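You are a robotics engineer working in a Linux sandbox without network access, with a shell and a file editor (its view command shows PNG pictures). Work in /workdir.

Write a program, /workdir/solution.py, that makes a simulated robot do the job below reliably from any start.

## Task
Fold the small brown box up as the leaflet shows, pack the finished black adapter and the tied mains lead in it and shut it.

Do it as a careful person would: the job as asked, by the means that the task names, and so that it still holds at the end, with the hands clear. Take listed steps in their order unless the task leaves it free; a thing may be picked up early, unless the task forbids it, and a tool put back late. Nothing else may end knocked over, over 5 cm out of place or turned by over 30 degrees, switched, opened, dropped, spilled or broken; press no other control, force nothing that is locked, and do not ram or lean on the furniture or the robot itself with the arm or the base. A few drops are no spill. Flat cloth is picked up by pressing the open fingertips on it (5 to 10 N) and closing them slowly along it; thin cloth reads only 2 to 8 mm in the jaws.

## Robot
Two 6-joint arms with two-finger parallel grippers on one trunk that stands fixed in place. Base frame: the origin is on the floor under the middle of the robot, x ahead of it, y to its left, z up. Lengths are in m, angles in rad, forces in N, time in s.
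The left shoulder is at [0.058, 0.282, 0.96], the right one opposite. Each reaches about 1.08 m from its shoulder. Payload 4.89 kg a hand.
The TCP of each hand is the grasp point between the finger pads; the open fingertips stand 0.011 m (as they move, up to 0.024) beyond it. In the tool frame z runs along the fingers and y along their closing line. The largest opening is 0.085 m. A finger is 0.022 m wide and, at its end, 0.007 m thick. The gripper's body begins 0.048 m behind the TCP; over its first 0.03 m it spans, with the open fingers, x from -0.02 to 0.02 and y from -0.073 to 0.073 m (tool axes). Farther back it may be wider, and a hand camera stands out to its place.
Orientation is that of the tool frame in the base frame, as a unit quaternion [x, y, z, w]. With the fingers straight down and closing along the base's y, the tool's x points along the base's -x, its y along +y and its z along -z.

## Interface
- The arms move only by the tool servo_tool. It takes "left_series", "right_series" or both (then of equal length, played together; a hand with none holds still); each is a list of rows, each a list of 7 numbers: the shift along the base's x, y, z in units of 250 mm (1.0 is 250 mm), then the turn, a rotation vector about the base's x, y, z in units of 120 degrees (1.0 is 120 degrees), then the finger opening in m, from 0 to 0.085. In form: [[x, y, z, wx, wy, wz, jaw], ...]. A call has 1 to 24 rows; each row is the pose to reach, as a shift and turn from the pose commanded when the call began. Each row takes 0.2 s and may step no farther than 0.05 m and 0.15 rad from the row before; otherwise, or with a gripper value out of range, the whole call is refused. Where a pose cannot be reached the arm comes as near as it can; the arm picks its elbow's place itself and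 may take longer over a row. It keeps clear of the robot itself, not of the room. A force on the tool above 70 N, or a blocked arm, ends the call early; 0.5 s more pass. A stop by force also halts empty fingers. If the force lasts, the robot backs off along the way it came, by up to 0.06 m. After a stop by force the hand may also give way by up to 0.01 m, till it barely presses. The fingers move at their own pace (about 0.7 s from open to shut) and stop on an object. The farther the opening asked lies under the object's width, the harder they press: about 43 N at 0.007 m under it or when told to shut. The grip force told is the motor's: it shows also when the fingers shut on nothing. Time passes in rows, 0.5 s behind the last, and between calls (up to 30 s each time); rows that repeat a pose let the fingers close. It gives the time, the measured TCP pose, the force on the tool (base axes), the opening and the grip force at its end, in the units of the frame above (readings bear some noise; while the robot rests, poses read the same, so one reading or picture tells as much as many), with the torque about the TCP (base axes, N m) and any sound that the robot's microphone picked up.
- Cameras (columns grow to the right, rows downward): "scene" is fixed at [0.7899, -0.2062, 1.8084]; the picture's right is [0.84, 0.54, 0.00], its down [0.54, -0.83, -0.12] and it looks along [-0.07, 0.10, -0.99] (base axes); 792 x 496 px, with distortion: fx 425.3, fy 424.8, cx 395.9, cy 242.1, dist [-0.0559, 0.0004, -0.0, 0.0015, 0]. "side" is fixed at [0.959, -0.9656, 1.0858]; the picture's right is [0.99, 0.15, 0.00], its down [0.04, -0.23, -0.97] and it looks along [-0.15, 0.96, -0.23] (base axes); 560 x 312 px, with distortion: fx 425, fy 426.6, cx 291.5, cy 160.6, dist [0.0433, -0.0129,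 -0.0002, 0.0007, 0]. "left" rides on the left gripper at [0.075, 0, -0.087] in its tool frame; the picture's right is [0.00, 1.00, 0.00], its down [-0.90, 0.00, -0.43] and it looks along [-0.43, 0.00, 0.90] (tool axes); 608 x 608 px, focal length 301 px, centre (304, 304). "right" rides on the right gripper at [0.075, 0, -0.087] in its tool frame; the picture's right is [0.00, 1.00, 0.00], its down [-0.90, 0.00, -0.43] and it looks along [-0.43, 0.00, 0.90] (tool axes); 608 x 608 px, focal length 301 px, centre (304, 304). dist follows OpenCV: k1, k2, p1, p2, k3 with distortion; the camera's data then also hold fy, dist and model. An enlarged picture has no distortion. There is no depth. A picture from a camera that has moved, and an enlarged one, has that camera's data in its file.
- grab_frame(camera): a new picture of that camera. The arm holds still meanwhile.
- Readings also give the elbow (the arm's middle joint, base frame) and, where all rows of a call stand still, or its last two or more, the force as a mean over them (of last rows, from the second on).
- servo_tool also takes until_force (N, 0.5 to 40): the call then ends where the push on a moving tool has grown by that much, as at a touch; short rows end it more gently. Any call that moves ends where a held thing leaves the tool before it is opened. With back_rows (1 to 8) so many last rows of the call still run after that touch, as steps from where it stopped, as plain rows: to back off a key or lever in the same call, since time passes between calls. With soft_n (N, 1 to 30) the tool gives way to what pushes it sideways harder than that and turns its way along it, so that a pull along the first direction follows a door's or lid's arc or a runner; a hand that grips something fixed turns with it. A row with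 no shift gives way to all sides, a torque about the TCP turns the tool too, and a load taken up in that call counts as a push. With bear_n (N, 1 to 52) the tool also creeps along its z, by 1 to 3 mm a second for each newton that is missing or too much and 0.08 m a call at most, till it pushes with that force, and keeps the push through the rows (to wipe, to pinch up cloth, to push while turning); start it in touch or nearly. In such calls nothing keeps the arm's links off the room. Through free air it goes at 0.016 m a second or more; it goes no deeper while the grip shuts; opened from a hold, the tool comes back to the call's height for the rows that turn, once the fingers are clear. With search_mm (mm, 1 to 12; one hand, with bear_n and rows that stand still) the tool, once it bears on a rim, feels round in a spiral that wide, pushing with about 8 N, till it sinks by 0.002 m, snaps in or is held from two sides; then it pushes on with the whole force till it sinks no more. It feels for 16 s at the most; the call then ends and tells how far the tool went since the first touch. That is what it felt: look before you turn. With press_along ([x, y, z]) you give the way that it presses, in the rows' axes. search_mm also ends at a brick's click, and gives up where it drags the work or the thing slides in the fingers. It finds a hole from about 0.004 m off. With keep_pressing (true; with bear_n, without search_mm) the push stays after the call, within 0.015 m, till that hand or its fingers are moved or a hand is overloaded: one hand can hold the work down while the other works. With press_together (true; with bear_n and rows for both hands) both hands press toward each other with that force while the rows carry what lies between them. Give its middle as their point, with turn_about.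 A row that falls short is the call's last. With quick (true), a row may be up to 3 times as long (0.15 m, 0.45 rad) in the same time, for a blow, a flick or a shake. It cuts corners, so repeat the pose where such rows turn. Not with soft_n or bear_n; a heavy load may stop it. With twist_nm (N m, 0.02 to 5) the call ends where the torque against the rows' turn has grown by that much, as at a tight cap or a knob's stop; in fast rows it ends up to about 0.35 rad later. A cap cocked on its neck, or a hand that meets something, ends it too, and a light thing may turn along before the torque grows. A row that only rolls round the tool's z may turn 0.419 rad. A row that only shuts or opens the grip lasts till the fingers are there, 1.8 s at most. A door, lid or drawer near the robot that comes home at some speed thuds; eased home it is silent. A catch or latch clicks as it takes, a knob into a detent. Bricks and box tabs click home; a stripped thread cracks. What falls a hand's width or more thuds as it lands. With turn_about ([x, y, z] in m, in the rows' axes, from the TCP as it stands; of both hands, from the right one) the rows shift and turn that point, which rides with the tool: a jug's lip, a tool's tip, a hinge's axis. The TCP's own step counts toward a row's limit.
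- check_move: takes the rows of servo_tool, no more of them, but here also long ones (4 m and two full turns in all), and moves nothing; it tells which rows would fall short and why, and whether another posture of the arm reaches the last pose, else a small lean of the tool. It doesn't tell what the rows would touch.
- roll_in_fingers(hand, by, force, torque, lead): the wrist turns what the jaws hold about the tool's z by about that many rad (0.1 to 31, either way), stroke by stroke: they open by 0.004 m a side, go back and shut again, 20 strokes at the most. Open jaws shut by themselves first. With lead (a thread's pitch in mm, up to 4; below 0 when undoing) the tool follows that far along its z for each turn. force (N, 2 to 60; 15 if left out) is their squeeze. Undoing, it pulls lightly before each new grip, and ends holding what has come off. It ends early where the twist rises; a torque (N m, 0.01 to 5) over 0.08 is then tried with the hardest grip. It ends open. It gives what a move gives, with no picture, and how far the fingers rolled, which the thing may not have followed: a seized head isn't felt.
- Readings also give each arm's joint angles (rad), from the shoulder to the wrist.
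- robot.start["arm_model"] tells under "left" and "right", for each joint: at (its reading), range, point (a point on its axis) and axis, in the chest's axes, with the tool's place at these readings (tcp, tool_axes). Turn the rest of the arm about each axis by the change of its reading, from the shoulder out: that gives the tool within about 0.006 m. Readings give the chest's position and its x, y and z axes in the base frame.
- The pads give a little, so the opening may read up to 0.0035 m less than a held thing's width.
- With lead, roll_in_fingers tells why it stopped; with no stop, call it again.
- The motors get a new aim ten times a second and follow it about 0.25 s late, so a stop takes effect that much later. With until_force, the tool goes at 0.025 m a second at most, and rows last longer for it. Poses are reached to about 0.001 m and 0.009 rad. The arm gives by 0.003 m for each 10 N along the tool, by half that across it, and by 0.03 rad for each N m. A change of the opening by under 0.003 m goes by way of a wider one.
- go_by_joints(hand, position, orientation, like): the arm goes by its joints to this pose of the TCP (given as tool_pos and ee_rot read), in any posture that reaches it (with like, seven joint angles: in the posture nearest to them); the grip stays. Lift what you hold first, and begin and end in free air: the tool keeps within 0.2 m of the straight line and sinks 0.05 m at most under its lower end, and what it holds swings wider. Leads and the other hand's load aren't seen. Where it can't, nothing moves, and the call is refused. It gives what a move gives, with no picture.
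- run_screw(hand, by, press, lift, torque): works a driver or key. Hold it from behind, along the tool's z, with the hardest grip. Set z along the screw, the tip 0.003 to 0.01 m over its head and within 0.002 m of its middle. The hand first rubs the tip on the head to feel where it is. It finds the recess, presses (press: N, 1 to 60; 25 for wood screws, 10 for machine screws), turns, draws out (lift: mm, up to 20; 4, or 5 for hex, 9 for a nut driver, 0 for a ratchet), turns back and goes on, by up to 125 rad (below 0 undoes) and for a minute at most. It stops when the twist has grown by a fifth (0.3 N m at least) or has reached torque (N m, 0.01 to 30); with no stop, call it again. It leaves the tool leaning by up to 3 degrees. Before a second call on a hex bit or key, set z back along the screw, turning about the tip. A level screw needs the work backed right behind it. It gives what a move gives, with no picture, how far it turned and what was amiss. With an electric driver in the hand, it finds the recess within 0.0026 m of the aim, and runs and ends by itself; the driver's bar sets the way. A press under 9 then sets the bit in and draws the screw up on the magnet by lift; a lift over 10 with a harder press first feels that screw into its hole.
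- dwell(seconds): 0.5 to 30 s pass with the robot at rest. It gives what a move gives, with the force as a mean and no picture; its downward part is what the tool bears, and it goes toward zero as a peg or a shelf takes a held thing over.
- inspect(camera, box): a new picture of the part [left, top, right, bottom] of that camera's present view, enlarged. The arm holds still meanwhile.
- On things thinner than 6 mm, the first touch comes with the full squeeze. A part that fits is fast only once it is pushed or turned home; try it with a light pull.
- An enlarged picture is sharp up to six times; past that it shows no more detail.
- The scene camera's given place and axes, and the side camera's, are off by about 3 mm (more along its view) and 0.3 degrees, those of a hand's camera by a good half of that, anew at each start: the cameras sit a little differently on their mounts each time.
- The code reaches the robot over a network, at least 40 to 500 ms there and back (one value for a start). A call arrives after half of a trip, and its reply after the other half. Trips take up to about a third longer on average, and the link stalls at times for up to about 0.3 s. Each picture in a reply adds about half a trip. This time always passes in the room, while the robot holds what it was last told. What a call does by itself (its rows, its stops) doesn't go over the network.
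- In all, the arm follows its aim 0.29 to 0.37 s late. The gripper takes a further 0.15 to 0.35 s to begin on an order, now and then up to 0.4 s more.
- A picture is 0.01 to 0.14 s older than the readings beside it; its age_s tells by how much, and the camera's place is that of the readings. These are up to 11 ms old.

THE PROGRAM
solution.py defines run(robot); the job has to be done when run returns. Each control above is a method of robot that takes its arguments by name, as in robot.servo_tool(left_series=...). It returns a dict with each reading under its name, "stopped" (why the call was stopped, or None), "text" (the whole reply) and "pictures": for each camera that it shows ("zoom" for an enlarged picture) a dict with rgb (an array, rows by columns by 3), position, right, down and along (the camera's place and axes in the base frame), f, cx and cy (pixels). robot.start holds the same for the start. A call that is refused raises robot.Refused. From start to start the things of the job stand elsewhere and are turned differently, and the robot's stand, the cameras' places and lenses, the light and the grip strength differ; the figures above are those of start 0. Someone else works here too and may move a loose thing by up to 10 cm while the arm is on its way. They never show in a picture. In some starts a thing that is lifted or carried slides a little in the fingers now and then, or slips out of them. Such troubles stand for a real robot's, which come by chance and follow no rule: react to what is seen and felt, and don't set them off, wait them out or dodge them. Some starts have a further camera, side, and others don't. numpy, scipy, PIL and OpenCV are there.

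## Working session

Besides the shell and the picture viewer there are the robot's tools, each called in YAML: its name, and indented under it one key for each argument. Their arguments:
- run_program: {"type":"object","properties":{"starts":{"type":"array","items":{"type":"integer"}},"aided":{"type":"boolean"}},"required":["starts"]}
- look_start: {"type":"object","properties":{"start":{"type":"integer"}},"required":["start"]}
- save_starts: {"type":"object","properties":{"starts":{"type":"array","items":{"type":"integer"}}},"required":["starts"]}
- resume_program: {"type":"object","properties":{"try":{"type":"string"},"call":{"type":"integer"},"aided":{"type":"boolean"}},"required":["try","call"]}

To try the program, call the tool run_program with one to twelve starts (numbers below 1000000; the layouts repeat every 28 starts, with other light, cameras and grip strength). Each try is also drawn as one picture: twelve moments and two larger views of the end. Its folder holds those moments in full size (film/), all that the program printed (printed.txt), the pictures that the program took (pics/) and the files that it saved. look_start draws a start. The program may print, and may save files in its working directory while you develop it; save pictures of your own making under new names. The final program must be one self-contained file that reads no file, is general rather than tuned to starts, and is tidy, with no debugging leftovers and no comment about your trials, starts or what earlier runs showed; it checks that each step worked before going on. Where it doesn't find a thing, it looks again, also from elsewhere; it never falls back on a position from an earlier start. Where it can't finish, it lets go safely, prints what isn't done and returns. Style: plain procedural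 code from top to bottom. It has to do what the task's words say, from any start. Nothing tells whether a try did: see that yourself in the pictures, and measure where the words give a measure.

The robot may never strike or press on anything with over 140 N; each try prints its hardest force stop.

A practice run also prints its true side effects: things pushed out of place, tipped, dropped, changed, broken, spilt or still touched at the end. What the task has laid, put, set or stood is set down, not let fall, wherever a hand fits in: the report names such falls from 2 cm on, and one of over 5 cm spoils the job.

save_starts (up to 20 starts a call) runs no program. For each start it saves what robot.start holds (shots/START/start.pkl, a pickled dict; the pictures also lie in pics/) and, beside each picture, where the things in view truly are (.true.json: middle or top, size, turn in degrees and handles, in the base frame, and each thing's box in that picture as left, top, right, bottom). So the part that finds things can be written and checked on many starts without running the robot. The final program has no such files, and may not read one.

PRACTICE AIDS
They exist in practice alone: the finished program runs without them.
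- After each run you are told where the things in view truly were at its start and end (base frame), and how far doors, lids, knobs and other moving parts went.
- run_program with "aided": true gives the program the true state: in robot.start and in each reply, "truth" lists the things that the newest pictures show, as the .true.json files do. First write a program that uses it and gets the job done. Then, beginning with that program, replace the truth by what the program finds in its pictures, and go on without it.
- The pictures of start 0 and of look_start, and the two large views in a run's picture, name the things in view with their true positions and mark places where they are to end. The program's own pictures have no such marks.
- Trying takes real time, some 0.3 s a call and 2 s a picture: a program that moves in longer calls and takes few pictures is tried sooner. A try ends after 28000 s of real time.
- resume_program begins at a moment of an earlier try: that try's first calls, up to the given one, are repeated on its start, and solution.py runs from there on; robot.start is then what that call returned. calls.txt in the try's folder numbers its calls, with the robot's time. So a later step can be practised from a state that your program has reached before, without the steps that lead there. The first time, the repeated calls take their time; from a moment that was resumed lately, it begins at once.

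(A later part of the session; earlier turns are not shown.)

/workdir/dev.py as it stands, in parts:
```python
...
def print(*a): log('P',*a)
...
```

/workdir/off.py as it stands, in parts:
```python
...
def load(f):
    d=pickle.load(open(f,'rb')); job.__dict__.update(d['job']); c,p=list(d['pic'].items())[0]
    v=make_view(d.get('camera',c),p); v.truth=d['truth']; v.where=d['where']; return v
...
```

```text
truly, at the end (base frame, m): small brown box middle [0.591, -0.008, 0.741], turned -135.0 degrees; finished black adapter middle [0.578, 0.003, 0.765], turned 137.0 degrees; small brown box inside top [0.592, -0.009, 0.742], turned -135.0 degrees; tied mains lead middle [0.618, -0.035, 0.756], turned -135.0 degrees; small brown box wall top middle [0.548, 0.034, 0.797], turned to 88.4 degrees (shut 90.0, open 0.0); line lamp switch rocker middle [0.767, 0.343, 1.193], turned to 7.0 degrees (shut -7.0, open 7.0); small brown box left front ear middle [0.588, 0.074, 0.768], turned to 89.6 degrees (shut 90.0, open 0.0); small brown box lid flap middle [0.553, 0.03, 0.773], turned to 87.9 degrees (shut 90.0, open 0.0); small brown box front wall middle [0.547, 0.036, 0.769], turned to 89.5 degrees (shut 90.0, open 0.0); small brown box inner wall middle [0.551, 0.032, 0.769], turned to 90.9 degrees (shut 90.0, open 0.0); small brown box lid middle [0.595, -0.012, 0.797], turned to 92.0 degrees (shut 90.0, open 0.0); small brown box left lid wing middle [0.651, 0.049, 0.776], turned to 89.9 degrees (shut 90.0, open 0.0); small brown box right front ear middle [0.509, -0.006, 0.768], turned to 89.6 degrees (shut 90.0, open 0.0); small brown box left side middle [0.651, 0.053, 0.769], turned to 90.9 degrees (shut 90.0, open 0.0); small brown box back wall middle [0.636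, -0.052, 0.769], turned to 87.8 degrees (shut 90.0, open 0.0); small brown box right lid wing middle [0.535, -0.068, 0.776], turned to 91.4 degrees (shut 90.0, open 0.0)
truly, parts that move: small brown box right side turns from 90 (shut) to 0 (open) degrees: -0 at the start, -0 to 161.9 on the way, 91.2 at the end; small brown box right front ear turns from 90 (shut) to 0 (open) degrees: -0 at the start, -74.1 to 150.2 on the way, 89.6 at the end; small brown box left front ear turns from 90 (shut) to 0 (open) degrees: -0 at the start, -73.3 to 149.7 on the way, 89.6 at the end; line lamp switch rocker turns from -7 (shut) to 7 (open) degrees: 7 at the start, 7 to 7 on the way, 7 at the end; small brown box right back ear turns from 90 (shut) to 0 (open) degrees: 0 at the start, -74.6 to 150.7 on the way, 89.6 at the end; small brown box left side turns from 90 (shut) to 0 (open) degrees: -0 at the start, -0 to 161.6 on the way, 90.9 at the end; small brown box wall top turns from 90 (shut) to 0 (open) degrees: -0 at the start, -0.1 to 102.6 on the way, 88.4 at the end; small brown box inner wall turns from 90 (shut) to 0 (open) degrees: -0 at the start, -0 to 106.8 on the way, 90.9 at the end
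The box is folded, packed and shut.

start 139: the program ran to its end; ended at 875 s after 285 calls; force stops 0; side effects: none; picture: runs/058_start139/film.png
truly, at the start (base frame, m): small brown box middle [0.703, 0.116, 0.741], turned 41.0 degrees; finished black adapter middle [0.972, -0.035, 0.764], turned 167.0 degrees; small brown box inside top [0.702, 0.117, 0.742], turned 41.0 degrees; tied mains lead middle [0.363, 0.252, 0.754], turned -18.0 degrees; line lamp switch rocker middle [0.767, 0.484, 1.193], turned to 7.0 degrees (shut -7.0, open 7.0); small brown box left front ear middle [0.676, -0.026, 0.741], turned to -0.0 degrees (shut 90.0, open 0.0); small brown box left side middle [0.617, 0.041, 0.741], turned to -0.0 degrees (shut 90.0, open 0.0); small brown box right lid wing middle [0.662, 0.32, 0.741], turned to 0.0 degrees (shut 90.0, open 0.0); small brown box lid flap middle [0.532, 0.311, 0.741], turned to -0.0 degrees (shut 90.0, open 0.0); small brown box lid middle [0.587, 0.249, 0.741], turned to -0.0 degrees (shut 90.0, open 0.0); small brown box left back ear middle [0.559, 0.108, 0.741], turned to 0.0 degrees (shut 90.0, open 0.0); leaflet middle [0.85, 0.279, 0.883], turned -47.0 degrees; small brown box right back ear middle [0.73, 0.258, 0.741], turned to 0.0 degrees (shut 90.0, open 0.0); small brown box front wall middle [0.763, 0.048, 0.741], turned to -0.0 degrees (shut 90.0, open 0.0); small brown box back wall middle [0.644, 0.184, 0.741], turned to -0.0 degrees (shut 90.0, open 0.0); small brown box wall top middle [0.783, 0.025, 0.741], turned to -0.0 degrees (shut 90.0, open 0.0)
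truly, at the end (base frame, m): small brown box middle [0.706, 0.008, 0.741], turned 34.0 degrees; finished black adapter middle [0.712, -0.008, 0.765], turned -57.0 degrees; small brown box inside top [0.705, 0.009, 0.742], turned 34.0 degrees; tied mains lead middle [0.687, 0.038, 0.756], turned 35.0 degrees; small brown box wall top middle [0.74, -0.042, 0.797], turned to 89.2 degrees (shut 90.0, open 0.0); small brown box lid middle [0.703, 0.013, 0.797], turned to 92.2 degrees (shut 90.0, open 0.0); small brown box lid flap middle [0.736, -0.036, 0.773], turned to 87.7 degrees (shut 90.0, open 0.0); small brown box inner wall middle [0.738, -0.039, 0.769], turned to 90.0 degrees (shut 90.0, open 0.0); small brown box front wall middle [0.741, -0.044, 0.769], turned to 89.5 degrees (shut 90.0, open 0.0); small brown box right front ear middle [0.786, -0.01, 0.768], turned to 89.6 degrees (shut 90.0, open 0.0); small brown box right lid wing middle [0.772, 0.056, 0.776], turned to 93.5 degrees (shut 90.0, open 0.0); small brown box left front ear middle [0.693, -0.073, 0.768], turned to 89.6 degrees (shut 90.0, open 0.0); small brown box right side middle [0.776, 0.056, 0.769], turned to 91.2 degrees (shut 90.0, open 0.0); small brown box left lid wing middle [0.637, -0.036, 0.776], turned to 91.2 degrees (shut 90.0, open 0.0); line lamp switch rocker middle [0.767, 0.484, 1.193], turned to 7.0 degrees (shut -7.0, open 7.0); small brown box left side middle [0.635, -0.04, 0.769], turned to 91.2 degrees (shut 90.0, open 0.0)
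truly, parts that move: line lamp switch rocker turns from -7 (shut) to 7 (open) degrees: 7 at the start, 7 to 7 on the way, 7 at the end; small brown box left front ear turns from 90 (shut) to 0 (open) degrees: -0 at the start, -68.1 to 150 on the way, 89.6 at the end; small brown box left side turns from 90 (shut) to 0 (open) degrees: -0 at the start, -0 to 160.1 on the way, 91.2 at the end; small brown box right lid wing turns from 90 (shut) to 0 (open) degrees: 0 at the start, 0 to 156.7 on the way, 93.5 at the end; small brown box lid flap turns from 90 (shut) to 0 (open) degrees: -0 at the start, -0 to 123.9 on the way, 87.7 at the end; small brown box lid turns from 90 (shut) to 0 (open) degrees: -0 at the start, -0.7 to 92.3 on the way, 92.2 at the end; small brown box left back ear turns from 90 (shut) to 0 (open) degrees: 0 at the start, -68.1 to 149.7 on the way, 89.6 at the end; small brown box right back ear turns from 90 (shut) to 0 (open) degrees: 0 at the start, -67.9 to 149.7 on the way, 89.6 at the end
The box is folded, packed and shut.

start 140: the program ran to its end; ended at 824 s after 300 calls; force stops 0; side effects: none; picture: runs/058_start140/film.png
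truly, at the start (base frame, m): small brown box middle [0.701, -0.053, 0.741], turned -113.0 degrees; finished black adapter middle [1.051, -0.259, 0.764], turned 167.0 degrees; small brown box inside top [0.702, -0.054, 0.742], turned -113.0 degrees; tied mains lead middle [0.632, 0.242, 0.754], turned 117.0 degrees; small brown box left front ear middle [0.664, 0.086, 0.741], turned to -0.0 degrees (shut 90.0, open 0.0); small brown box inner wall middle [0.563, 0.006, 0.741], turned to -0.0 degrees (shut 90.0, open 0.0); small brown box wall top middle [0.59, -0.006, 0.741], turned to -0.0 degrees (shut 90.0, open 0.0); line lamp switch rocker middle [0.873, 0.307, 1.193], turned to 7.0 degrees (shut -7.0, open 7.0); small brown box front wall middle [0.618, -0.018, 0.741], turned to -0.0 degrees (shut 90.0, open 0.0); small brown box left side middle [0.746, 0.052, 0.741], turned to -0.0 degrees (shut 90.0, open 0.0); leaflet middle [0.93, 0.113, 0.883], turned -44.0 degrees; small brown box left back ear middle [0.828, 0.016, 0.741], turned to 0.0 degrees (shut 90.0, open 0.0)
truly, at the end (base frame, m): small brown box middle [0.724, -0.031, 0.741], turned -147.0 degrees; finished black adapter middle [0.712, -0.014, 0.765], turned 125.0 degrees; small brown box inside top [0.724, -0.032, 0.742], turned -147.0 degrees; tied mains lead middle [0.743, -0.063, 0.756], turned -147.0 degrees; small brown box wall top middle [0.691, 0.019, 0.797], turned to 87.2 degrees (shut 90.0, open 0.0); small brown box lid flap middle [0.695, 0.014, 0.773], turned to 87.6 degrees (shut 90.0, open 0.0); small brown box front wall middle [0.69, 0.021, 0.769], turned to 89.5 degrees (shut 90.0, open 0.0); small brown box inner wall middle [0.693, 0.017, 0.77], turned to 92.0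 degrees (shut 90.0, open 0.0); line lamp switch rocker middle [0.873, 0.307, 1.193], turned to 7.0 degrees (shut -7.0, open 7.0); small brown box lid middle [0.727, -0.036, 0.797], turned to 92.3 degrees (shut 90.0, open 0.0); small brown box right front ear middle [0.644, -0.011, 0.768], turned to 89.6 degrees (shut 90.0, open 0.0); small brown box left front ear middle [0.739, 0.05, 0.768], turned to 89.6 degrees (shut 90.0, open 0.0); small brown box back wall middle [0.758, -0.084, 0.769], turned to 87.9 degrees (shut 90.0, open 0.0); small brown box right lid wing middle [0.656, -0.078, 0.776], turned to 91.0 degrees (shut 90.0, open 0.0); small brown box right back ear middle [0.709, -0.112, 0.768], turned to 89.6 degrees (shut 90.0, open 0.0); small brown box left lid wing middle [0.793, 0.011, 0.776], turned to 93.1 degrees (shut 90.0, open 0.0)
truly, parts that move: small brown box left front ear turns from 90 (shut) to 0 (open) degrees: -0 at the start, -66.5 to 150 on the way, 89.6 at the end; small brown box inner wall turns from 90 (shut) to 0 (open) degrees: -0 at the start, -0 to 105 on the way, 92 at the end; small brown box wall top turns from 90 (shut) to 0 (open) degrees: -0 at the start, -0.1 to 102 on the way, 87.2 at the end; line lamp switch rocker turns from -7 (shut) to 7 (open) degrees: 7 at the start, 7 to 7 on the way, 7 at the end; small brown box front wall turns from 90 (shut) to 0 (open) degrees: -0 at the start, -1.9 to 90.5 on the way, 89.5 at the end; small brown box left side turns from 90 (shut) to 0 (open) degrees: -0 at the start, -0 to 159.6 on the way, 90.8 at the end; small brown box left back ear turns from 90 (shut) to 0 (open) degrees: 0 at the start, -66.4 to 149.8 on the way, 89.6 at the end; small brown box back wall turns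 from 90 (shut) to 0 (open) degrees: -0 at the start, -1.2 to 90.5 on the way, 87.9 at the end
The box is folded, packed and shut.

start 141: the program ran to its end; ended at 922 s after 325 calls; force stops 0; side effects: none; picture: runs/058_start141/film.png
truly, at the start (base frame, m): small brown box middle [0.636, -0.123, 0.741], turned 52.0 degrees; finished black adapter middle [0.957, -0.31, 0.764], turned -23.0 degrees; small brown box inside top [0.635, -0.122, 0.742], turned 52.0 degrees; tied mains lead middle [0.383, 0.116, 0.754], turned 34.0 degrees; small brown box right lid wing middle [0.558, 0.07, 0.741], turned to 0.0 degrees (shut 90.0, open 0.0); small brown box right back ear middle [0.636, 0.021, 0.741], turned to 0.0 degrees (shut 90.0, open 0.0); small brown box lid middle [0.497, -0.014, 0.741], turned to -0.0 degrees (shut 90.0, open 0.0); small brown box lid flap middle [0.432, 0.037, 0.741], turned to -0.0 degrees (shut 90.0, open 0.0); small brown box back wall middle [0.565, -0.067, 0.741], turned to -0.0 degrees (shut 90.0, open 0.0); small brown box right side middle [0.706, -0.034, 0.741], turned to -0.0 degrees (shut 90.0, open 0.0); small brown box left lid wing middle [0.43, -0.093, 0.741], turned to 0.0 degrees (shut 90.0, open 0.0); small brown box left front ear middle [0.635, -0.268, 0.741], turned to -0.0 degrees (shut 90.0, open 0.0); line lamp switch rocker middle [0.802, 0.237, 1.193], turned to 7.0 degrees (shut -7.0, open 7.0); leaflet middle [0.853, 0.019, 0.883], turned -43.0 degrees; small brown box left side middle [0.565, -0.213, 0.741], turned to -0.0 degrees (shut 90.0, open 0.0); small brown box left back ear middle [0.495, -0.157, 0.741], turned to 0.0 degrees (shut 90.0, open 0.0)
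truly, at the end (base frame, m): small brown box middle [0.65, -0.115, 0.741], turned 47.0 degrees; finished black adapter middle [0.667, -0.129, 0.765], turned -40.0 degrees; small brown box inside top [0.649, -0.114, 0.742], turned 47.0 degrees; tied mains lead middle [0.623, -0.09, 0.756], turned 47.0 degrees; line lamp switch rocker middle [0.802, 0.237, 1.193], turned to 7.0 degrees (shut -7.0, open 7.0); small brown box right back ear middle [0.644, -0.033, 0.768], turned to 89.6 degrees (shut 90.0, open 0.0); small brown box back wall middle [0.604, -0.072, 0.769], turned to 88.2 degrees (shut 90.0, open 0.0); small brown box lid middle [0.646, -0.111, 0.796], turned to 92.4 degrees (shut 90.0, open 0.0); small brown box wall top middle [0.694, -0.156, 0.797], turned to 87.3 degrees (shut 90.0, open 0.0); small brown box left back ear middle [0.568, -0.115, 0.768], turned to 89.6 degrees (shut 90.0, open 0.0); small brown box right lid wing middle [0.704, -0.053, 0.775], turned to 91.3 degrees (shut 90.0, open 0.0); small brown box right side middle [0.708, -0.052, 0.769], turned to 91.3 degrees (shut 90.0, open 0.0); small brown box front wall middle [0.696, -0.157, 0.769], turned to 89.5 degrees (shut 90.0, open 0.0); small brown box lid flap middle [0.689, -0.151, 0.772], turned to 87.6 degrees (shut 90.0, open 0.0); small brown box inner wall middle [0.692, -0.154, 0.77], turned to 92.0 degrees (shut 90.0, open 0.0); small brown box right front ear middle [0.732, -0.114, 0.768], turned to 89.6 degrees (shut 90.0, open 0.0)
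truly, parts that move: small brown box right lid wing turns from 90 (shut) to 0 (open) degrees: 0 at the start, 0 to 153.4 on the way, 91.3 at the end; small brown box right back ear turns from 90 (shut) to 0 (open) degrees: 0 at the start, -71.3 to 150.2 on the way, 89.6 at the end; small brown box lid turns from 90 (shut) to 0 (open) degrees: -0 at the start, -0.7 to 92.4 on the way, 92.4 at the end; small brown box lid flap turns from 90 (shut) to 0 (open) degrees: -0 at the start, -0 to 128.1 on the way, 87.6 at the end; small brown box back wall turns from 90 (shut) to 0 (open) degrees: -0 at the start, -0.4 to 90.4 on the way, 88.2 at the end; small brown box right side turns from 90 (shut) to 0 (open) degrees: -0 at the start, -0 to 160.9 on the way, 91.3 at the end; small brown box left lid wing turns from 90 (shut) to 0 (open) degrees: 0 at the start, 0 to 152.8 on the way, 90.9 at the end; small brown box left front ear turns from 90 (shut) to 0 (open) degrees: -0 at the start, -73.3 to 149.9 on the way, 89.6 at the end
Trouble as I tried to raise the back wall: the fingers did not close on the lead
The box is folded, packed and shut.

start 142: the program ran to its end; ended at 860 s after 295 calls; force stops 0; side effects: none; picture: runs/058_start142/film.png
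truly, at the start (base frame, m): small brown box middle [0.677, 0.073, 0.741], turned 82.0 degrees; finished black adapter middle [0.993, -0.192, 0.764], turned 74.0 degrees; small brown box inside top [0.676, 0.073, 0.742], turned 82.0 degrees; tied mains lead middle [0.561, 0.328, 0.754], turned 20.0 degrees; small brown box right back ear middle [0.604, 0.198, 0.741], turned to 0.0 degrees (shut 90.0, open 0.0); small brown box right lid wing middle [0.512, 0.199, 0.741], turned to 0.0 degrees (shut 90.0, open 0.0); line lamp switch rocker middle [0.838, 0.413, 1.193], turned to 7.0 degrees (shut -7.0, open 7.0); small brown box left side middle [0.662, -0.04, 0.741], turned to -0.0 degrees (shut 90.0, open 0.0); small brown box right side middle [0.692, 0.186, 0.741], turned to -0.0 degrees (shut 90.0, open 0.0); small brown box left front ear middle [0.751, -0.051, 0.741], turned to -0.0 degrees (shut 90.0, open 0.0); small brown box left back ear middle [0.574, -0.028, 0.741], turned to 0.0 degrees (shut 90.0, open 0.0); small brown box lid middle [0.502, 0.096, 0.741], turned to -0.0 degrees (shut 90.0, open 0.0); small brown box back wall middle [0.588, 0.085, 0.741], turned to -0.0 degrees (shut 90.0, open 0.0); small brown box right front ear middle [0.78, 0.174, 0.741], turned to -0.0 degrees (shut 90.0, open 0.0); small brown box lid flap middle [0.421, 0.107, 0.741], turned to -0.0 degrees (shut 90.0, open 0.0); small brown box left lid wing middle [0.485, -0.006, 0.741], turned to 0.0 degrees (shut 90.0, open 0.0)
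truly, at the end (base frame, m): small brown box middle [0.725, 0.008, 0.741], turned 35.0 degrees; finished black adapter middle [0.73, -0.003, 0.765], turned -56.0 degrees; small brown box inside top [0.724, 0.009, 0.742], turned 35.0 degrees; tied mains lead middle [0.704, 0.039, 0.756], turned 35.0 degrees; small brown box wall top middle [0.759, -0.041, 0.797], turned to 87.2 degrees (shut 90.0, open 0.0); small brown box lid flap middle [0.756, -0.036, 0.772], turned to 87.5 degrees (shut 90.0, open 0.0); small brown box front wall middle [0.761, -0.043, 0.769], turned to 89.5 degrees (shut 90.0, open 0.0); small brown box inner wall middle [0.758, -0.039, 0.77], turned to 92.1 degrees (shut 90.0, open 0.0); small brown box lid middle [0.722, 0.013, 0.797], turned to 92.4 degrees (shut 90.0, open 0.0); line lamp switch rocker middle [0.838, 0.413, 1.193], turned to 7.0 degrees (shut -7.0, open 7.0); small brown box left front ear middle [0.713, -0.073, 0.768], turned to 89.6 degrees (shut 90.0, open 0.0); small brown box right front ear middle [0.805, -0.008, 0.768], turned to 89.6 degrees (shut 90.0, open 0.0); small brown box left lid wing middle [0.657, -0.037, 0.776], turned to 91.8 degrees (shut 90.0, open 0.0); small brown box right lid wing middle [0.79, 0.057, 0.776], turned to 93.4 degrees (shut 90.0, open 0.0); small brown box left side middle [0.655, -0.041, 0.769], turned to 90.4 degrees (shut 90.0, open 0.0); small brown box right side middle [0.794, 0.057, 0.769], turned to 91.3 degrees (shut 90.0, open 0.0)
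truly, parts that move: small brown box right back ear turns from 90 (shut) to 0 (open) degrees: 0 at the start, -71.7 to 149.7 on the way, 89.6 at the end; small brown box right lid wing turns from 90 (shut) to 0 (open) degrees: 0 at the start, 0 to 156.5 on the way, 93.4 at the end; line lamp switch rocker turns from -7 (shut) to 7 (open) degrees: 7 at the start, 7 to 7 on the way, 7 at the end; small brown box left side turns from 90 (shut) to 0 (open) degrees: -0 at the start, -0 to 161.6 on the way, 90.4 at the end; small brown box right side turns from 90 (shut) to 0 (open) degrees: -0 at the start, -0 to 161.1 on the way, 91.3 at the end; small brown box left front ear turns from 90 (shut) to 0 (open) degrees: -0 at the start, -73.1 to 150.4 on the way, 89.6 at the end; small brown box left back ear turns from 90 (shut) to 0 (open) degrees: 0 at the start, -73.4 to 150.3 on the way, 89.5 at the end; small brown box lid turns from 90 (shut) to 0 (open) degrees: -0 at the start, -0.2 to 92.6 on the way, 92.4 at the end
The box is folded, packed and shut.

start 143: the program ran to its end; ended at 776 s after 290 calls; force stops 0; side effects: none; picture: runs/058_start143/film.png
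truly, at the start (base frame, m): small brown box middle [0.724, -0.144, 0.741], turned 71.0 degrees; finished black adapter middle [0.907, -0.317, 0.764], turned -150.0 degrees; small brown box inside top [0.722, -0.143, 0.742], turned 71.0 degrees; tied mains lead middle [0.433, 0.162, 0.754], turned 87.0 degrees; small brown box left back ear middle [0.603, -0.223, 0.741], turned to 0.0 degrees (shut 90.0, open 0.0); small brown box left side middle [0.687, -0.252, 0.741], turned to -0.0 degrees (shut 90.0, open 0.0); small brown box left front ear middle [0.772, -0.28, 0.741], turned to -0.0 degrees (shut 90.0, open 0.0); small brown box left lid wing middle [0.52, -0.184, 0.741], turned to 0.0 degrees (shut 90.0, open 0.0); small brown box right lid wing middle [0.586, 0.011, 0.741], turned to 0.0 degrees (shut 90.0, open 0.0); leaflet middle [0.83, 0.104, 0.883], turned -41.0 degrees; small brown box right back ear middle [0.675, -0.008, 0.741], turned to 0.0 degrees (shut 90.0, open 0.0); small brown box lid flap middle [0.478, -0.061, 0.741], turned to -0.0 degrees (shut 90.0, open 0.0); small brown box lid middle [0.556, -0.088, 0.741], turned to -0.0 degrees (shut 90.0, open 0.0); small brown box back wall middle [0.638, -0.115, 0.741], turned to -0.0 degrees (shut 90.0, open 0.0); small brown box front wall middle [0.809, -0.173, 0.741], turned to -0.0 degrees (shut 90.0, open 0.0); small brown box right side middle [0.76, -0.036, 0.741], turned to -0.0 degrees (shut 90.0, open 0.0)
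truly, at the end (base frame, m): small brown box middle [0.671, -0.155, 0.741], turned 33.0 degrees; finished black adapter middle [0.681, -0.175, 0.765], turned -55.0 degrees; small brown box inside top [0.671, -0.154, 0.742], turned 33.0 degrees; tied mains lead middle [0.648, -0.126, 0.756], turned 34.0 degrees; small brown box wall top middle [0.704, -0.205, 0.797], turned to 88.6 degrees (shut 90.0, open 0.0); small brown box right front ear middle [0.751, -0.174, 0.768], turned to 89.6 degrees (shut 90.0, open 0.0); small brown box front wall middle [0.705, -0.207, 0.769], turned to 89.5 degrees (shut 90.0, open 0.0); small brown box lid flap middle [0.701, -0.2, 0.771], turned to 86.9 degrees (shut 90.0, open 0.0); small brown box lid middle [0.668, -0.151, 0.796], turned to 93.0 degrees (shut 90.0, open 0.0); small brown box inner wall middle [0.703, -0.203, 0.769], turned to 90.7 degrees (shut 90.0, open 0.0); small brown box right lid wing middle [0.738, -0.108, 0.775], turned to 92.4 degrees (shut 90.0, open 0.0); small brown box right side middle [0.742, -0.108, 0.769], turned to 91.2 degrees (shut 90.0, open 0.0); small brown box left front ear middle [0.657, -0.236, 0.768], turned to 89.6 degrees (shut 90.0, open 0.0); small brown box right back ear middle [0.685, -0.074, 0.768], turned to 89.6 degrees (shut 90.0, open 0.0); small brown box back wall middle [0.636, -0.103, 0.769], turned to 87.9 degrees (shut 90.0, open 0.0); small brown box left lid wing middle [0.601, -0.198, 0.775], turned to 90.7 degrees (shut 90.0, open 0.0)
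truly, parts that move: small brown box left back ear turns from 90 (shut) to 0 (open) degrees: 0 at the start, -72.9 to 150.4 on the way, 89.6 at the end; small brown box left side turns from 90 (shut) to 0 (open) degrees: -0 at the start, -0 to 161.5 on the way, 91 at the end; small brown box left front ear turns from 90 (shut) to 0 (open) degrees: -0 at the start, -72.7 to 150.4 on the way, 89.6 at the end; small brown box left lid wing turns from 90 (shut) to 0 (open) degrees: 0 at the start, 0 to 152.4 on the way, 90.7 at the end; small brown box right lid wing turns from 90 (shut) to 0 (open) degrees: 0 at the start, 0 to 155.1 on the way, 92.4 at the end; small brown box right back ear turns from 90 (shut) to 0 (open) degrees: 0 at the start, -73.9 to 150.3 on the way, 89.6 at the end; small brown box lid flap turns from 90 (shut) to 0 (open) degrees: -0 at the start, -0 to 122.2 on the way, 86.9 at the end; small brown box lid turns from 90 (shut) to 0 (open) degrees: -0 at the start, -0.8 to 93 on the way, 93 at the end
The box is folded, packed and shut.

start 144: the program ran to its end; ended at 849 s after 292 calls; force stops 0; side effects: none; picture: runs/058_start144/film.png
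truly, at the start (base frame, m): small brown box middle [0.626, -0.001, 0.741], turned 60.0 degrees; finished black adapter middle [0.836, -0.162, 0.764], turned -175.0 degrees; small brown box inside top [0.625, 0.0, 0.742], turned 60.0 degrees; tied mains lead middle [0.535, 0.414, 0.754], turned -81.0 degrees; leaflet middle [0.827, 0.24, 0.883], turned -44.0 degrees; small brown box left front ear middle [0.646, -0.144, 0.741], turned to -0.0 degrees (shut 90.0, open 0.0); small brown box right back ear middle [0.605, 0.142, 0.741], turned to 0.0 degrees (shut 90.0, open 0.0); small brown box right lid wing middle [0.521, 0.179, 0.741], turned to 0.0 degrees (shut 90.0, open 0.0); line lamp switch rocker middle [0.767, 0.413, 1.193], turned to 7.0 degrees (shut -7.0, open 7.0); small brown box left side middle [0.569, -0.1, 0.741], turned to -0.0 degrees (shut 90.0, open 0.0); small brown box right side middle [0.683, 0.098, 0.741], turned to -0.0 degrees (shut 90.0, open 0.0); small brown box wall top middle [0.73, -0.061, 0.741], turned to -0.0 degrees (shut 90.0, open 0.0); small brown box inner wall middle [0.756, -0.076, 0.741], turned to -0.0 degrees (shut 90.0, open 0.0); small brown box front wall middle [0.704, -0.046, 0.741], turned to -0.0 degrees (shut 90.0, open 0.0); small brown box left back ear middle [0.492, -0.055, 0.741], turned to 0.0 degrees (shut 90.0, open 0.0); small brown box back wall middle [0.548, 0.044, 0.741], turned to -0.0 degrees (shut 90.0, open 0.0)
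truly, at the end (base frame, m): small brown box middle [0.677, -0.015, 0.741], turned 35.0 degrees; finished black adapter middle [0.682, -0.03, 0.765], turned -57.0 degrees; small brown box inside top [0.676, -0.014, 0.742], turned 35.0 degrees; tied mains lead middle [0.656, 0.01, 0.756], turned 39.0 degrees; small brown box wall top middle [0.712, -0.064, 0.797], turned to 86.9 degrees (shut 90.0, open 0.0); small brown box lid middle [0.674, -0.011, 0.796], turned to 92.6 degrees (shut 90.0, open 0.0); small brown box right front ear middle [0.757, -0.032, 0.768], turned to 89.6 degrees (shut 90.0, open 0.0); small brown box lid flap middle [0.708, -0.059, 0.772], turned to 87.3 degrees (shut 90.0, open 0.0); small brown box front wall middle [0.713, -0.066, 0.769], turned to 89.5 degrees (shut 90.0, open 0.0); small brown box inner wall middle [0.71, -0.062, 0.77], turned to 92.3 degrees (shut 90.0, open 0.0); small brown box right lid wing middle [0.742, 0.034, 0.775], turned to 91.5 degrees (shut 90.0, open 0.0); line lamp switch rocker middle [0.767, 0.413, 1.193], turned to 7.0 degrees (shut -7.0, open 7.0); small brown box left front ear middle [0.666, -0.097, 0.768], turned to 89.6 degrees (shut 90.0, open 0.0); small brown box right side middle [0.746, 0.034, 0.769], turned to 91.3 degrees (shut 90.0, open 0.0); small brown box left lid wing middle [0.609, -0.061, 0.775], turned to 92.2 degrees (shut 90.0, open 0.0); small brown box left side middle [0.607, -0.065, 0.769], turned to 91.0 degrees (shut 90.0, open 0.0)
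truly, parts that move: small brown box left front ear turns from 90 (shut) to 0 (open) degrees: -0 at the start, -68.7 to 150.4 on the way, 89.6 at the end; small brown box right back ear turns from 90 (shut) to 0 (open) degrees: 0 at the start, -69.8 to 149.6 on the way, 89.6 at the end; small brown box right lid wing turns from 90 (shut) to 0 (open) degrees: 0 at the start, 0 to 153.5 on the way, 91.5 at the end; line lamp switch rocker turns from -7 (shut) to 7 (open) degrees: 7 at the start, 7 to 7 on the way, 7 at the end; small brown box left side turns from 90 (shut) to 0 (open) degrees: -0 at the start, -0 to 160.3 on the way, 91 at the end; small brown box right side turns from 90 (shut) to 0 (open) degrees: -0 at the start, -0 to 160.6 on the way, 91.3 at the end; small brown box wall top turns from 90 (shut) to 0 (open) degrees: -0 at the start, -0 to 102.4 on the way, 86.9 at the end; small brown box inner wall turns from 90 (shut) to 0 (open) degrees: -0 at the start, -0 to 105.5 on the way, 92.3 at the end
The box is folded, packed and shut.

start 145: the program ran to its end; ended at 828 s after 305 calls; force stops 0; side effects: none; picture: runs/058_start145/film.png
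truly, at the start (base frame, m): small brown box middle [0.7, 0.018, 0.741], turned 45.0 degrees; finished black adapter middle [0.912, -0.262, 0.764], turned -82.0 degrees; small brown box inside top [0.699, 0.019, 0.742], turned 45.0 degrees; tied mains lead middle [0.445, 0.191, 0.754], turned -110.0 degrees; line lamp switch rocker middle [0.838, 0.343, 1.193], turned to 7.0 degrees (shut -7.0, open 7.0); leaflet middle [0.824, 0.254, 0.883], turned -48.0 degrees; small brown box right lid wing middle [0.647, 0.218, 0.741], turned to 0.0 degrees (shut 90.0, open 0.0); small brown box left front ear middle [0.682, -0.126, 0.741], turned to -0.0 degrees (shut 90.0, open 0.0); small brown box right back ear middle [0.718, 0.161, 0.741], turned to 0.0 degrees (shut 90.0, open 0.0); small brown box lid middle [0.576, 0.143, 0.741], turned to -0.0 degrees (shut 90.0, open 0.0); small brown box lid flap middle [0.518, 0.202, 0.741], turned to -0.0 degrees (shut 90.0, open 0.0); small brown box back wall middle [0.636, 0.082, 0.741], turned to -0.0 degrees (shut 90.0, open 0.0); small brown box inner wall middle [0.806, -0.089, 0.741], turned to -0.0 degrees (shut 90.0, open 0.0); small brown box right side middle [0.781, 0.098, 0.741], turned to -0.0 degrees (shut 90.0, open 0.0); small brown box wall top middle [0.785, -0.068, 0.741], turned to -0.0 degrees (shut 90.0, open 0.0); small brown box left side middle [0.619, -0.063, 0.741], turned to -0.0 degrees (shut 90.0, open 0.0)
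truly, at the end (base frame, m): small brown box middle [0.715, -0.067, 0.741], turned 35.0 degrees; finished black adapter middle [0.727, -0.082, 0.765], turned -55.0 degrees; small brown box inside top [0.715, -0.066, 0.742], turned 35.0 degrees; tied mains lead middle [0.694, -0.036, 0.756], turned 34.0 degrees; small brown box wall top middle [0.75, -0.116, 0.797], turned to 88.1 degrees (shut 90.0, open 0.0); line lamp switch rocker middle [0.838, 0.343, 1.193], turned to 7.0 degrees (shut -7.0, open 7.0); small brown box front wall middle [0.751, -0.118, 0.769], turned to 89.5 degrees (shut 90.0, open 0.0); small brown box lid flap middle [0.746, -0.111, 0.772], turned to 87.5 degrees (shut 90.0, open 0.0); small brown box inner wall middle [0.748, -0.113, 0.769], turned to 91.1 degrees (shut 90.0, open 0.0); leaflet middle [0.824, 0.254, 0.883], turned -48.0 degrees; small brown box right front ear middle [0.796, -0.084, 0.768], turned to 89.6 degrees (shut 90.0, open 0.0); small brown box left front ear middle [0.703, -0.148, 0.768], turned to 89.6 degrees (shut 90.0, open 0.0); small brown box lid middle [0.712, -0.062, 0.797], turned to 92.4 degrees (shut 90.0, open 0.0); small brown box back wall middle [0.679, -0.015, 0.769], turned to 87.9 degrees (shut 90.0, open 0.0); small brown box right back ear middle [0.727, 0.015, 0.768], turned to 89.6 degrees (shut 90.0, open 0.0); small brown box right lid wing middle [0.781, -0.018, 0.776], turned to 91.8 degrees (shut 90.0, open 0.0)
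truly, parts that move: line lamp switch rocker turns from -7 (shut) to 7 (open) degrees: 7 at the start, 7 to 7 on the way, 7 at the end; small brown box right lid wing turns from 90 (shut) to 0 (open) degrees: 0 at the start, 0 to 154 on the way, 91.8 at the end; small brown box left front ear turns from 90 (shut) to 0 (open) degrees: -0 at the start, -70 to 150.4 on the way, 89.6 at the end; small brown box right back ear turns from 90 (shut) to 0 (open) degrees: 0 at the start, -71 to 149.5 on the way, 89.6 at the end; small brown box lid turns from 90 (shut) to 0 (open) degrees: -0 at the start, -0.7 to 92.6 on the way, 92.4 at the end; small brown box lid flap turns from 90 (shut) to 0 (open) degrees: -0 at the start, -0 to 124.7 on the way, 87.5 at the end; small brown box back wall turns from 90 (shut) to 0 (open) degrees: -0 at the start, -0.6 to 90.4 on the way, 87.9 at the end; small brown box inner wall turns from 90 (shut) to 0 (open) degrees: -0 at the start, -0 to 104.6 on the way, 91.1 at the end
The box is folded, packed and shut.

start 146: the program ran to its end; ended at 896 s after 297 calls; force stops 0; side effects: none; picture: runs/058_start146/film.png
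truly, at the start (base frame, m): small brown box middle [0.395, -0.409, 0.741], turned 1.0 degrees; finished black adapter middle [0.521, -0.691, 0.764], turned -16.0 degrees; small brown box inside top [0.395, -0.407, 0.742], turned 1.0 degrees; tied mains lead middle [0.375, -0.027, 0.754], turned 176.0 degrees; small brown box front wall middle [0.396, -0.499, 0.741], turned to -0.0 degrees (shut 90.0, open 0.0); small brown box wall top middle [0.397, -0.529, 0.741], turned to -0.0 degrees (shut 90.0, open 0.0); small brown box inner wall middle [0.398, -0.559, 0.741], turned to -0.0 degrees (shut 90.0, open 0.0); small brown box right front ear middle [0.51, -0.495, 0.741], turned to -0.0 degrees (shut 90.0, open 0.0); small brown box right side middle [0.509, -0.406, 0.741], turned to -0.0 degrees (shut 90.0, open 0.0); small brown box left front ear middle [0.283, -0.5, 0.741], turned to -0.0 degrees (shut 90.0, open 0.0); small brown box left side middle [0.28, -0.411, 0.741], turned to -0.0 degrees (shut 90.0, open 0.0); line lamp switch rocker middle [0.785, -0.2, 1.193], turned to 7.0 degrees (shut -7.0, open 7.0); small brown box back wall middle [0.393, -0.318, 0.741], turned to -0.0 degrees (shut 90.0, open 0.0); small brown box right back ear middle [0.506, -0.317, 0.741], turned to 0.0 degrees (shut 90.0, open 0.0); small brown box left back ear middle [0.279, -0.322, 0.741], turned to 0.0 degrees (shut 90.0, open 0.0); small brown box lid middle [0.391, -0.232, 0.741], turned to -0.0 degrees (shut 90.0, open 0.0)
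truly, at the end (base frame, m): small brown box middle [0.456, -0.252, 0.741], turned -2.0 degrees; finished black adapter middle [0.457, -0.273, 0.765], turned -94.0 degrees; small brown box inside top [0.456, -0.251, 0.742], turned -2.0 degrees; tied mains lead middle [0.457, -0.214, 0.756], turned -2.0 degrees; small brown box lid middle [0.456, -0.247, 0.796], turned to 92.9 degrees (shut 90.0, open 0.0); small brown box back wall middle [0.458, -0.189, 0.769], turned to 87.9 degrees (shut 90.0, open 0.0); small brown box right back ear middle [0.514, -0.194, 0.768], turned to 89.6 degrees (shut 90.0, open 0.0); small brown box left back ear middle [0.402, -0.191, 0.768], turned to 89.6 degrees (shut 90.0, open 0.0); small brown box wall top middle [0.454, -0.312, 0.797], turned to 90.8 degrees (shut 90.0, open 0.0); small brown box right lid wing middle [0.538, -0.253, 0.775], turned to 92.8 degrees (shut 90.0, open 0.0); small brown box left lid wing middle [0.375, -0.247, 0.775], turned to 92.8 degrees (shut 90.0, open 0.0); line lamp switch rocker middle [0.785, -0.2, 1.193], turned to 7.0 degrees (shut -7.0, open 7.0); small brown box right side middle [0.541, -0.255, 0.769], turned to 91.3 degrees (shut 90.0, open 0.0); small brown box left side middle [0.371, -0.249, 0.769], turned to 91.3 degrees (shut 90.0, open 0.0); small brown box lid flap middle [0.454, -0.306, 0.771], turned to 87.0 degrees (shut 90.0, open 0.0); small brown box inner wall middle [0.454, -0.31, 0.769], turned to 88.5 degrees (shut 90.0, open 0.0)
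truly, parts that move: small brown box front wall turns from 90 (shut) to 0 (open) degrees: -0 at the start, -0.1 to 90.5 on the way, 89.5 at the end; small brown box wall top turns from 90 (shut) to 0 (open) degrees: -0 at the start, -0 to 101.9 on the way, 90.8 at the end; small brown box inner wall turns from 90 (shut) to 0 (open) degrees: -0 at the start, -0 to 104.6 on the way, 88.5 at the end; small brown box right front ear turns from 90 (shut) to 0 (open) degrees: -0 at the start, -70.2 to 150 on the way, 89.6 at the end; small brown box right side turns from 90 (shut) to 0 (open) degrees: -0 at the start, -0 to 160.7 on the way, 91.3 at the end; small brown box left front ear turns from 90 (shut) to 0 (open) degrees: -0 at the start, -73.1 to 150.3 on the way, 89.6 at the end; small brown box left side turns from 90 (shut) to 0 (open) degrees: -0 at the start, -0 to 161.6 on the way, 91.3 at the end; line lamp switch rocker turns from -7 (shut) to 7 (open) degrees: 7 at the start, 7 to 7 on the way, 7 at the end
The box is folded, packed and shut.

start 147: the program ran to its end; ended at 855 s after 300 calls; force stops 0; side effects: none; picture: runs/058_start147/film.png
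truly, at the start (base frame, m): small brown box middle [0.59, -0.025, 0.741], turned 38.0 degrees; finished black adapter middle [0.537, -0.296, 0.764], turned -155.0 degrees; small brown box inside top [0.589, -0.024, 0.742], turned 38.0 degrees; tied mains lead middle [0.506, 0.328, 0.754], turned -15.0 degrees; small brown box right lid wing middle [0.562, 0.181, 0.741], turned to 0.0 degrees (shut 90.0, open 0.0); small brown box left front ear middle [0.554, -0.165, 0.741], turned to -0.0 degrees (shut 90.0, open 0.0); small brown box right back ear middle [0.626, 0.115, 0.741], turned to 0.0 degrees (shut 90.0, open 0.0); small brown box inner wall middle [0.681, -0.144, 0.741], turned to -0.0 degrees (shut 90.0, open 0.0); small brown box wall top middle [0.663, -0.12, 0.741], turned to -0.0 degrees (shut 90.0, open 0.0); small brown box lid middle [0.482, 0.115, 0.741], turned to -0.0 degrees (shut 90.0, open 0.0); small brown box front wall middle [0.644, -0.096, 0.741], turned to -0.0 degrees (shut 90.0, open 0.0); small brown box left side middle [0.499, -0.094, 0.741], turned to -0.0 degrees (shut 90.0, open 0.0); small brown box lid flap middle [0.432, 0.181, 0.741], turned to -0.0 degrees (shut 90.0, open 0.0); small brown box right side middle [0.68, 0.045, 0.741], turned to -0.0 degrees (shut 90.0, open 0.0); line lamp switch rocker middle [0.935, 0.15, 1.193], turned to 7.0 degrees (shut -7.0, open 7.0); small brown box back wall middle [0.535, 0.047, 0.741], turned to -0.0 degrees (shut 90.0, open 0.0)
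truly, at the end (base frame, m): small brown box middle [0.574, -0.081, 0.741], turned -1.0 degrees; finished black adapter middle [0.574, -0.103, 0.766], turned -89.0 degrees; small brown box inside top [0.574, -0.079, 0.742], turned -1.0 degrees; tied mains lead middle [0.574, -0.045, 0.756], turned -1.0 degrees; small brown box wall top middle [0.573, -0.141, 0.797], turned to 90.5 degrees (shut 90.0, open 0.0); small brown box right front ear middle [0.629, -0.141, 0.768], turned to 89.6 degrees (shut 90.0, open 0.0); line lamp switch rocker middle [0.935, 0.15, 1.193], turned to 7.0 degrees (shut -7.0, open 7.0); small brown box lid flap middle [0.573, -0.134, 0.773], turned to 87.6 degrees (shut 90.0, open 0.0); small brown box front wall middle [0.573, -0.143, 0.769], turned to 89.5 degrees (shut 90.0, open 0.0); small brown box inner wall middle [0.573, -0.138, 0.769], turned to 88.8 degrees (shut 90.0, open 0.0); small brown box lid middle [0.574, -0.075, 0.797], turned to 92.3 degrees (shut 90.0, open 0.0); small brown box left front ear middle [0.517, -0.14, 0.768], turned to 89.6 degrees (shut 90.0, open 0.0); small brown box right lid wing middle [0.656, -0.08, 0.776], turned to 91.5 degrees (shut 90.0, open 0.0); small brown box right side middle [0.66, -0.082, 0.769], turned to 90.8 degrees (shut 90.0, open 0.0); small brown box left lid wing middle [0.492, -0.077, 0.776], turned to 90.5 degrees (shut 90.0, open 0.0); leaflet middle [0.842, -0.05, 0.883], turned -94.0 degrees
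truly, parts that move: small brown box right lid wing turns from 90 (shut) to 0 (open) degrees: 0 at the start, 0 to 153.9 on the way, 91.5 at the end; small brown box left front ear turns from 90 (shut) to 0 (open) degrees: -0 at the start, -72.2 to 150.1 on the way, 89.6 at the end; small brown box right back ear turns from 90 (shut) to 0 (open) degrees: 0 at the start, -71.3 to 147.4 on the way, 89.6 at the end; small brown box inner wall turns from 90 (shut) to 0 (open) degrees: -0 at the start, -0 to 104.2 on the way, 88.8 at the end; small brown box wall top turns from 90 (shut) to 0 (open) degrees: -0 at the start, -0 to 102.3 on the way, 90.5 at the end; small brown box lid turns from 90 (shut) to 0 (open) degrees: -0 at the start, -0.7 to 92.6 on the way, 92.3 at the end; small brown box front wall turns from 90 (shut) to 0 (open) degrees: -0 at the start, -0.1 to 90.5 on the way, 89.5 at the end; small brown box left side turns from 90 (shut) to 0 (open) degrees: -0 at the start, -0 to 161.3 on the way, 90.8 at the end
The box is folded, packed and shut.
```

```bash
cd /workdir; ls runs/058_start136 runs/058_start136/film; ls runs/058_start136/pics | tail -4; cat > ends.py <<'E'
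import sys,glob,cv2,numpy as np
ims=[]
for d in sorted(glob.glob('runs/%s_*'%sys.argv[1])):
    best=None
    for f in sorted(glob.glob(d+'/pics/*.png'))[-2:]:
        im=cv2.imread(f); b,g,r=np.moveaxis(im.astype(float),2,0); m=((r-b)/(r+b+20)>0.085)&(r>g); m[330:]=0
        n,l,s,c=cv2.connectedComponentsWithStats(cv2.morphologyEx(m.astype('u1'),cv2.MORPH_OPEN,np.ones((9,9))))
        if n>1:
            k=1+s[1:,4].argmax()
            if best is None or s[k,4]>best[0]: best=s[k,4],cv2.getRectSubPix(im,(250,250),tuple(map(float,c[k])))
    im=(255*(best[1]/255)**0.7).astype('u1'); cv2.putText(im,d[9:],(3,15),0,0.5,(0,255,255),1); ims.append(im)
while len(ims)%4: ims.append(ims[0]*0)
cv2.imwrite('v/m.png',np.vstack([np.hstack(ims[i:i+4]) for i in range(0,len(ims),4)]))
E
python3 ends.py 058
```

```text
runs/058_start136:
calls.txt
film
film.png
pics
printed.txt
solution.py

runs/058_start136/film:
00_0s.png
01_31s.png
02_59s.png
03_99s.png
04_128s.png
05_189s.png
06_250s.png
07_354s.png
08_441s.png
09_627s.png
10_738s.png
11_851s.png
364_left.json
364_left.png
365_right.json
365_right.png
```

View /workdir/v/m.png

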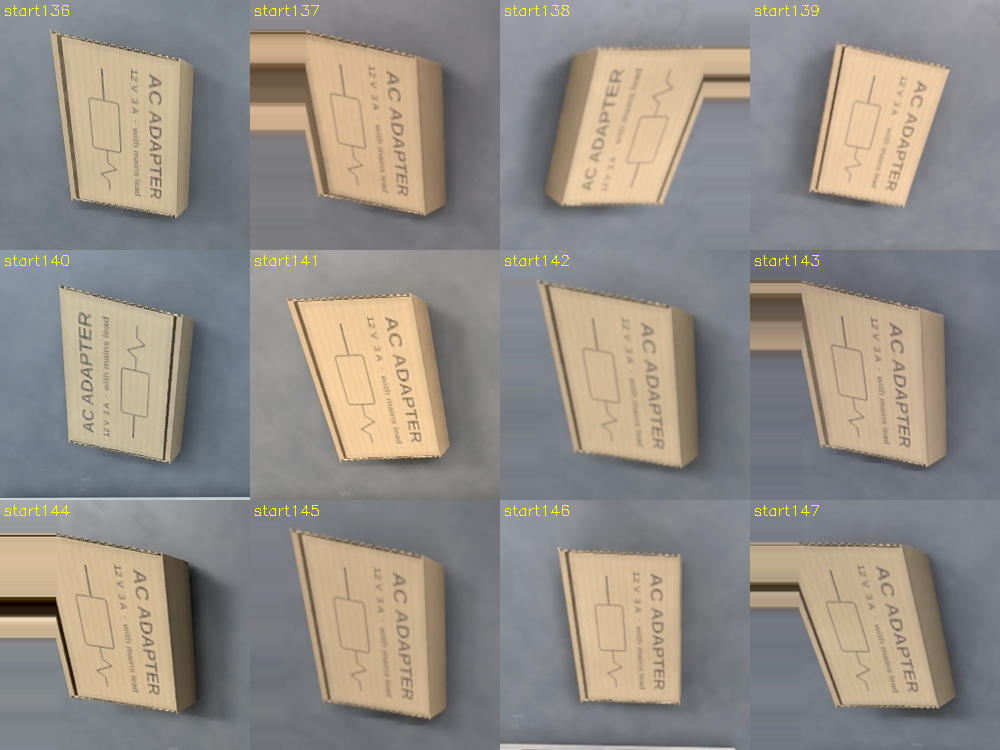

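View /workdir/runs/058_start137/film.png

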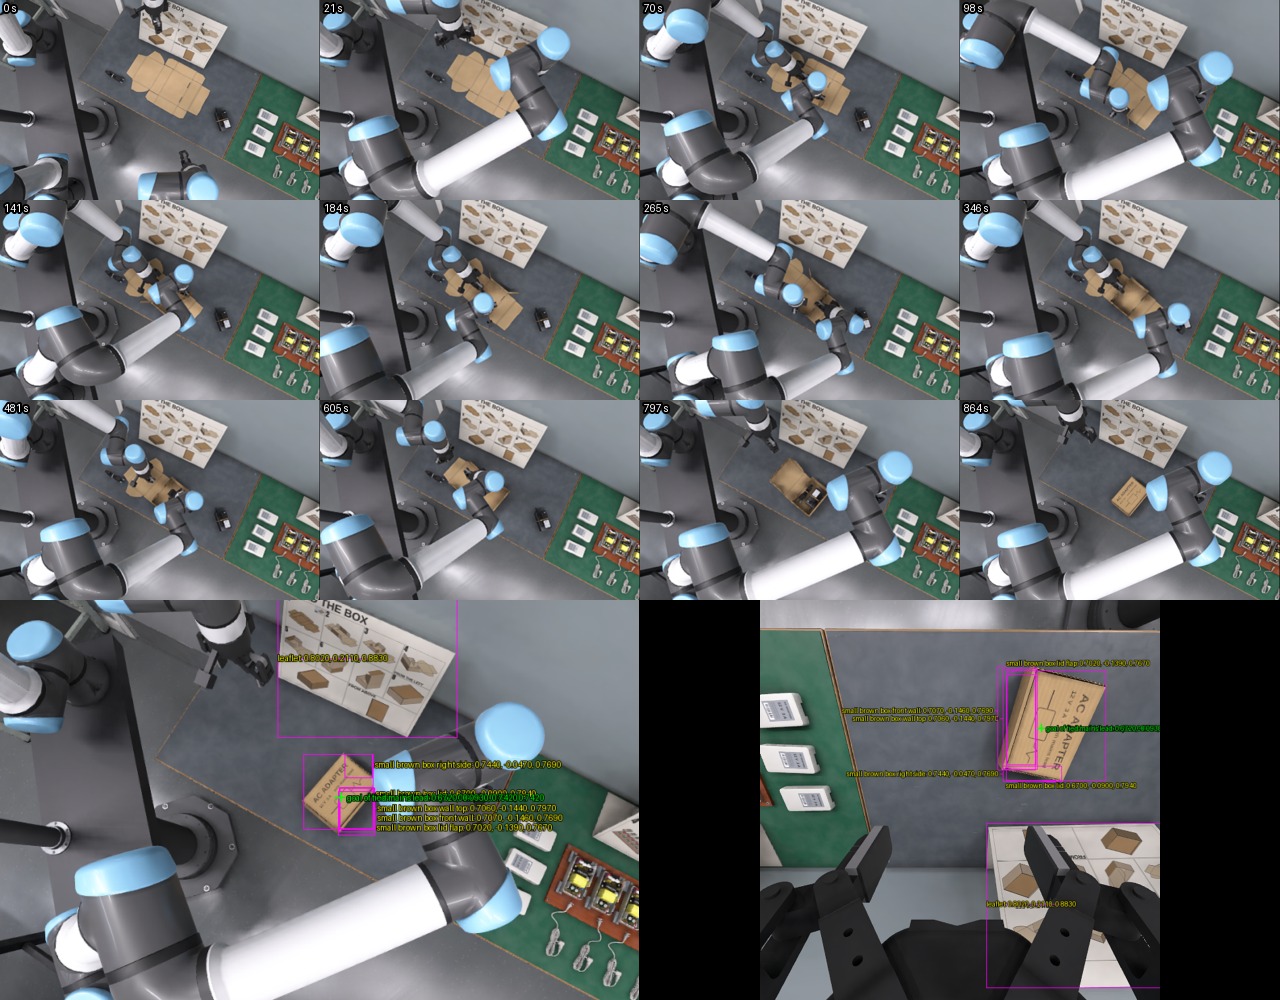

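```bash
cd /workdir && head -5 runs/058_start136/calls.txt | cut -c1-200; for s in 136 141; do python3 - $s <<'E'
import sys,glob,json
o=[]
for f in sorted(glob.glob('runs/058_start%s/pics/*.json'%sys.argv[1])):
    d=json.load(open(f))
    if 'position' in d and d['position'][2]<1.02: o.append(f.split('/')[-1][:-5]+str([round(x,2) for x in d['position'][:2]]))
print(*o)
E
done; grep -il "thud\|left the tool" runs/058*/calls.txt
```

```text
1 0.1 s grab_frame
2 0.2 s grab_frame
3 0.3 s grab_frame
4 5.2 s servo_tool
5 7.8 s servo_tool
046_left[0.53, 0.14] 059_left[0.55, 0.22] 301_right[0.89, -0.17] 315_left[0.75, 0.03] 324_left[0.75, 0.03] 330_left[0.54, 0.25] 347_left[0.71, 0.08]
025_left[0.46, 0.15] 182_left[0.32, 0.08] 194_left[0.53, 0.21] 309_right[0.93, -0.23] 325_left[0.71, -0.05] 334_left[0.7, -0.05] 341_left[0.54, 0.25] 357_left[0.66, -0.01]
```

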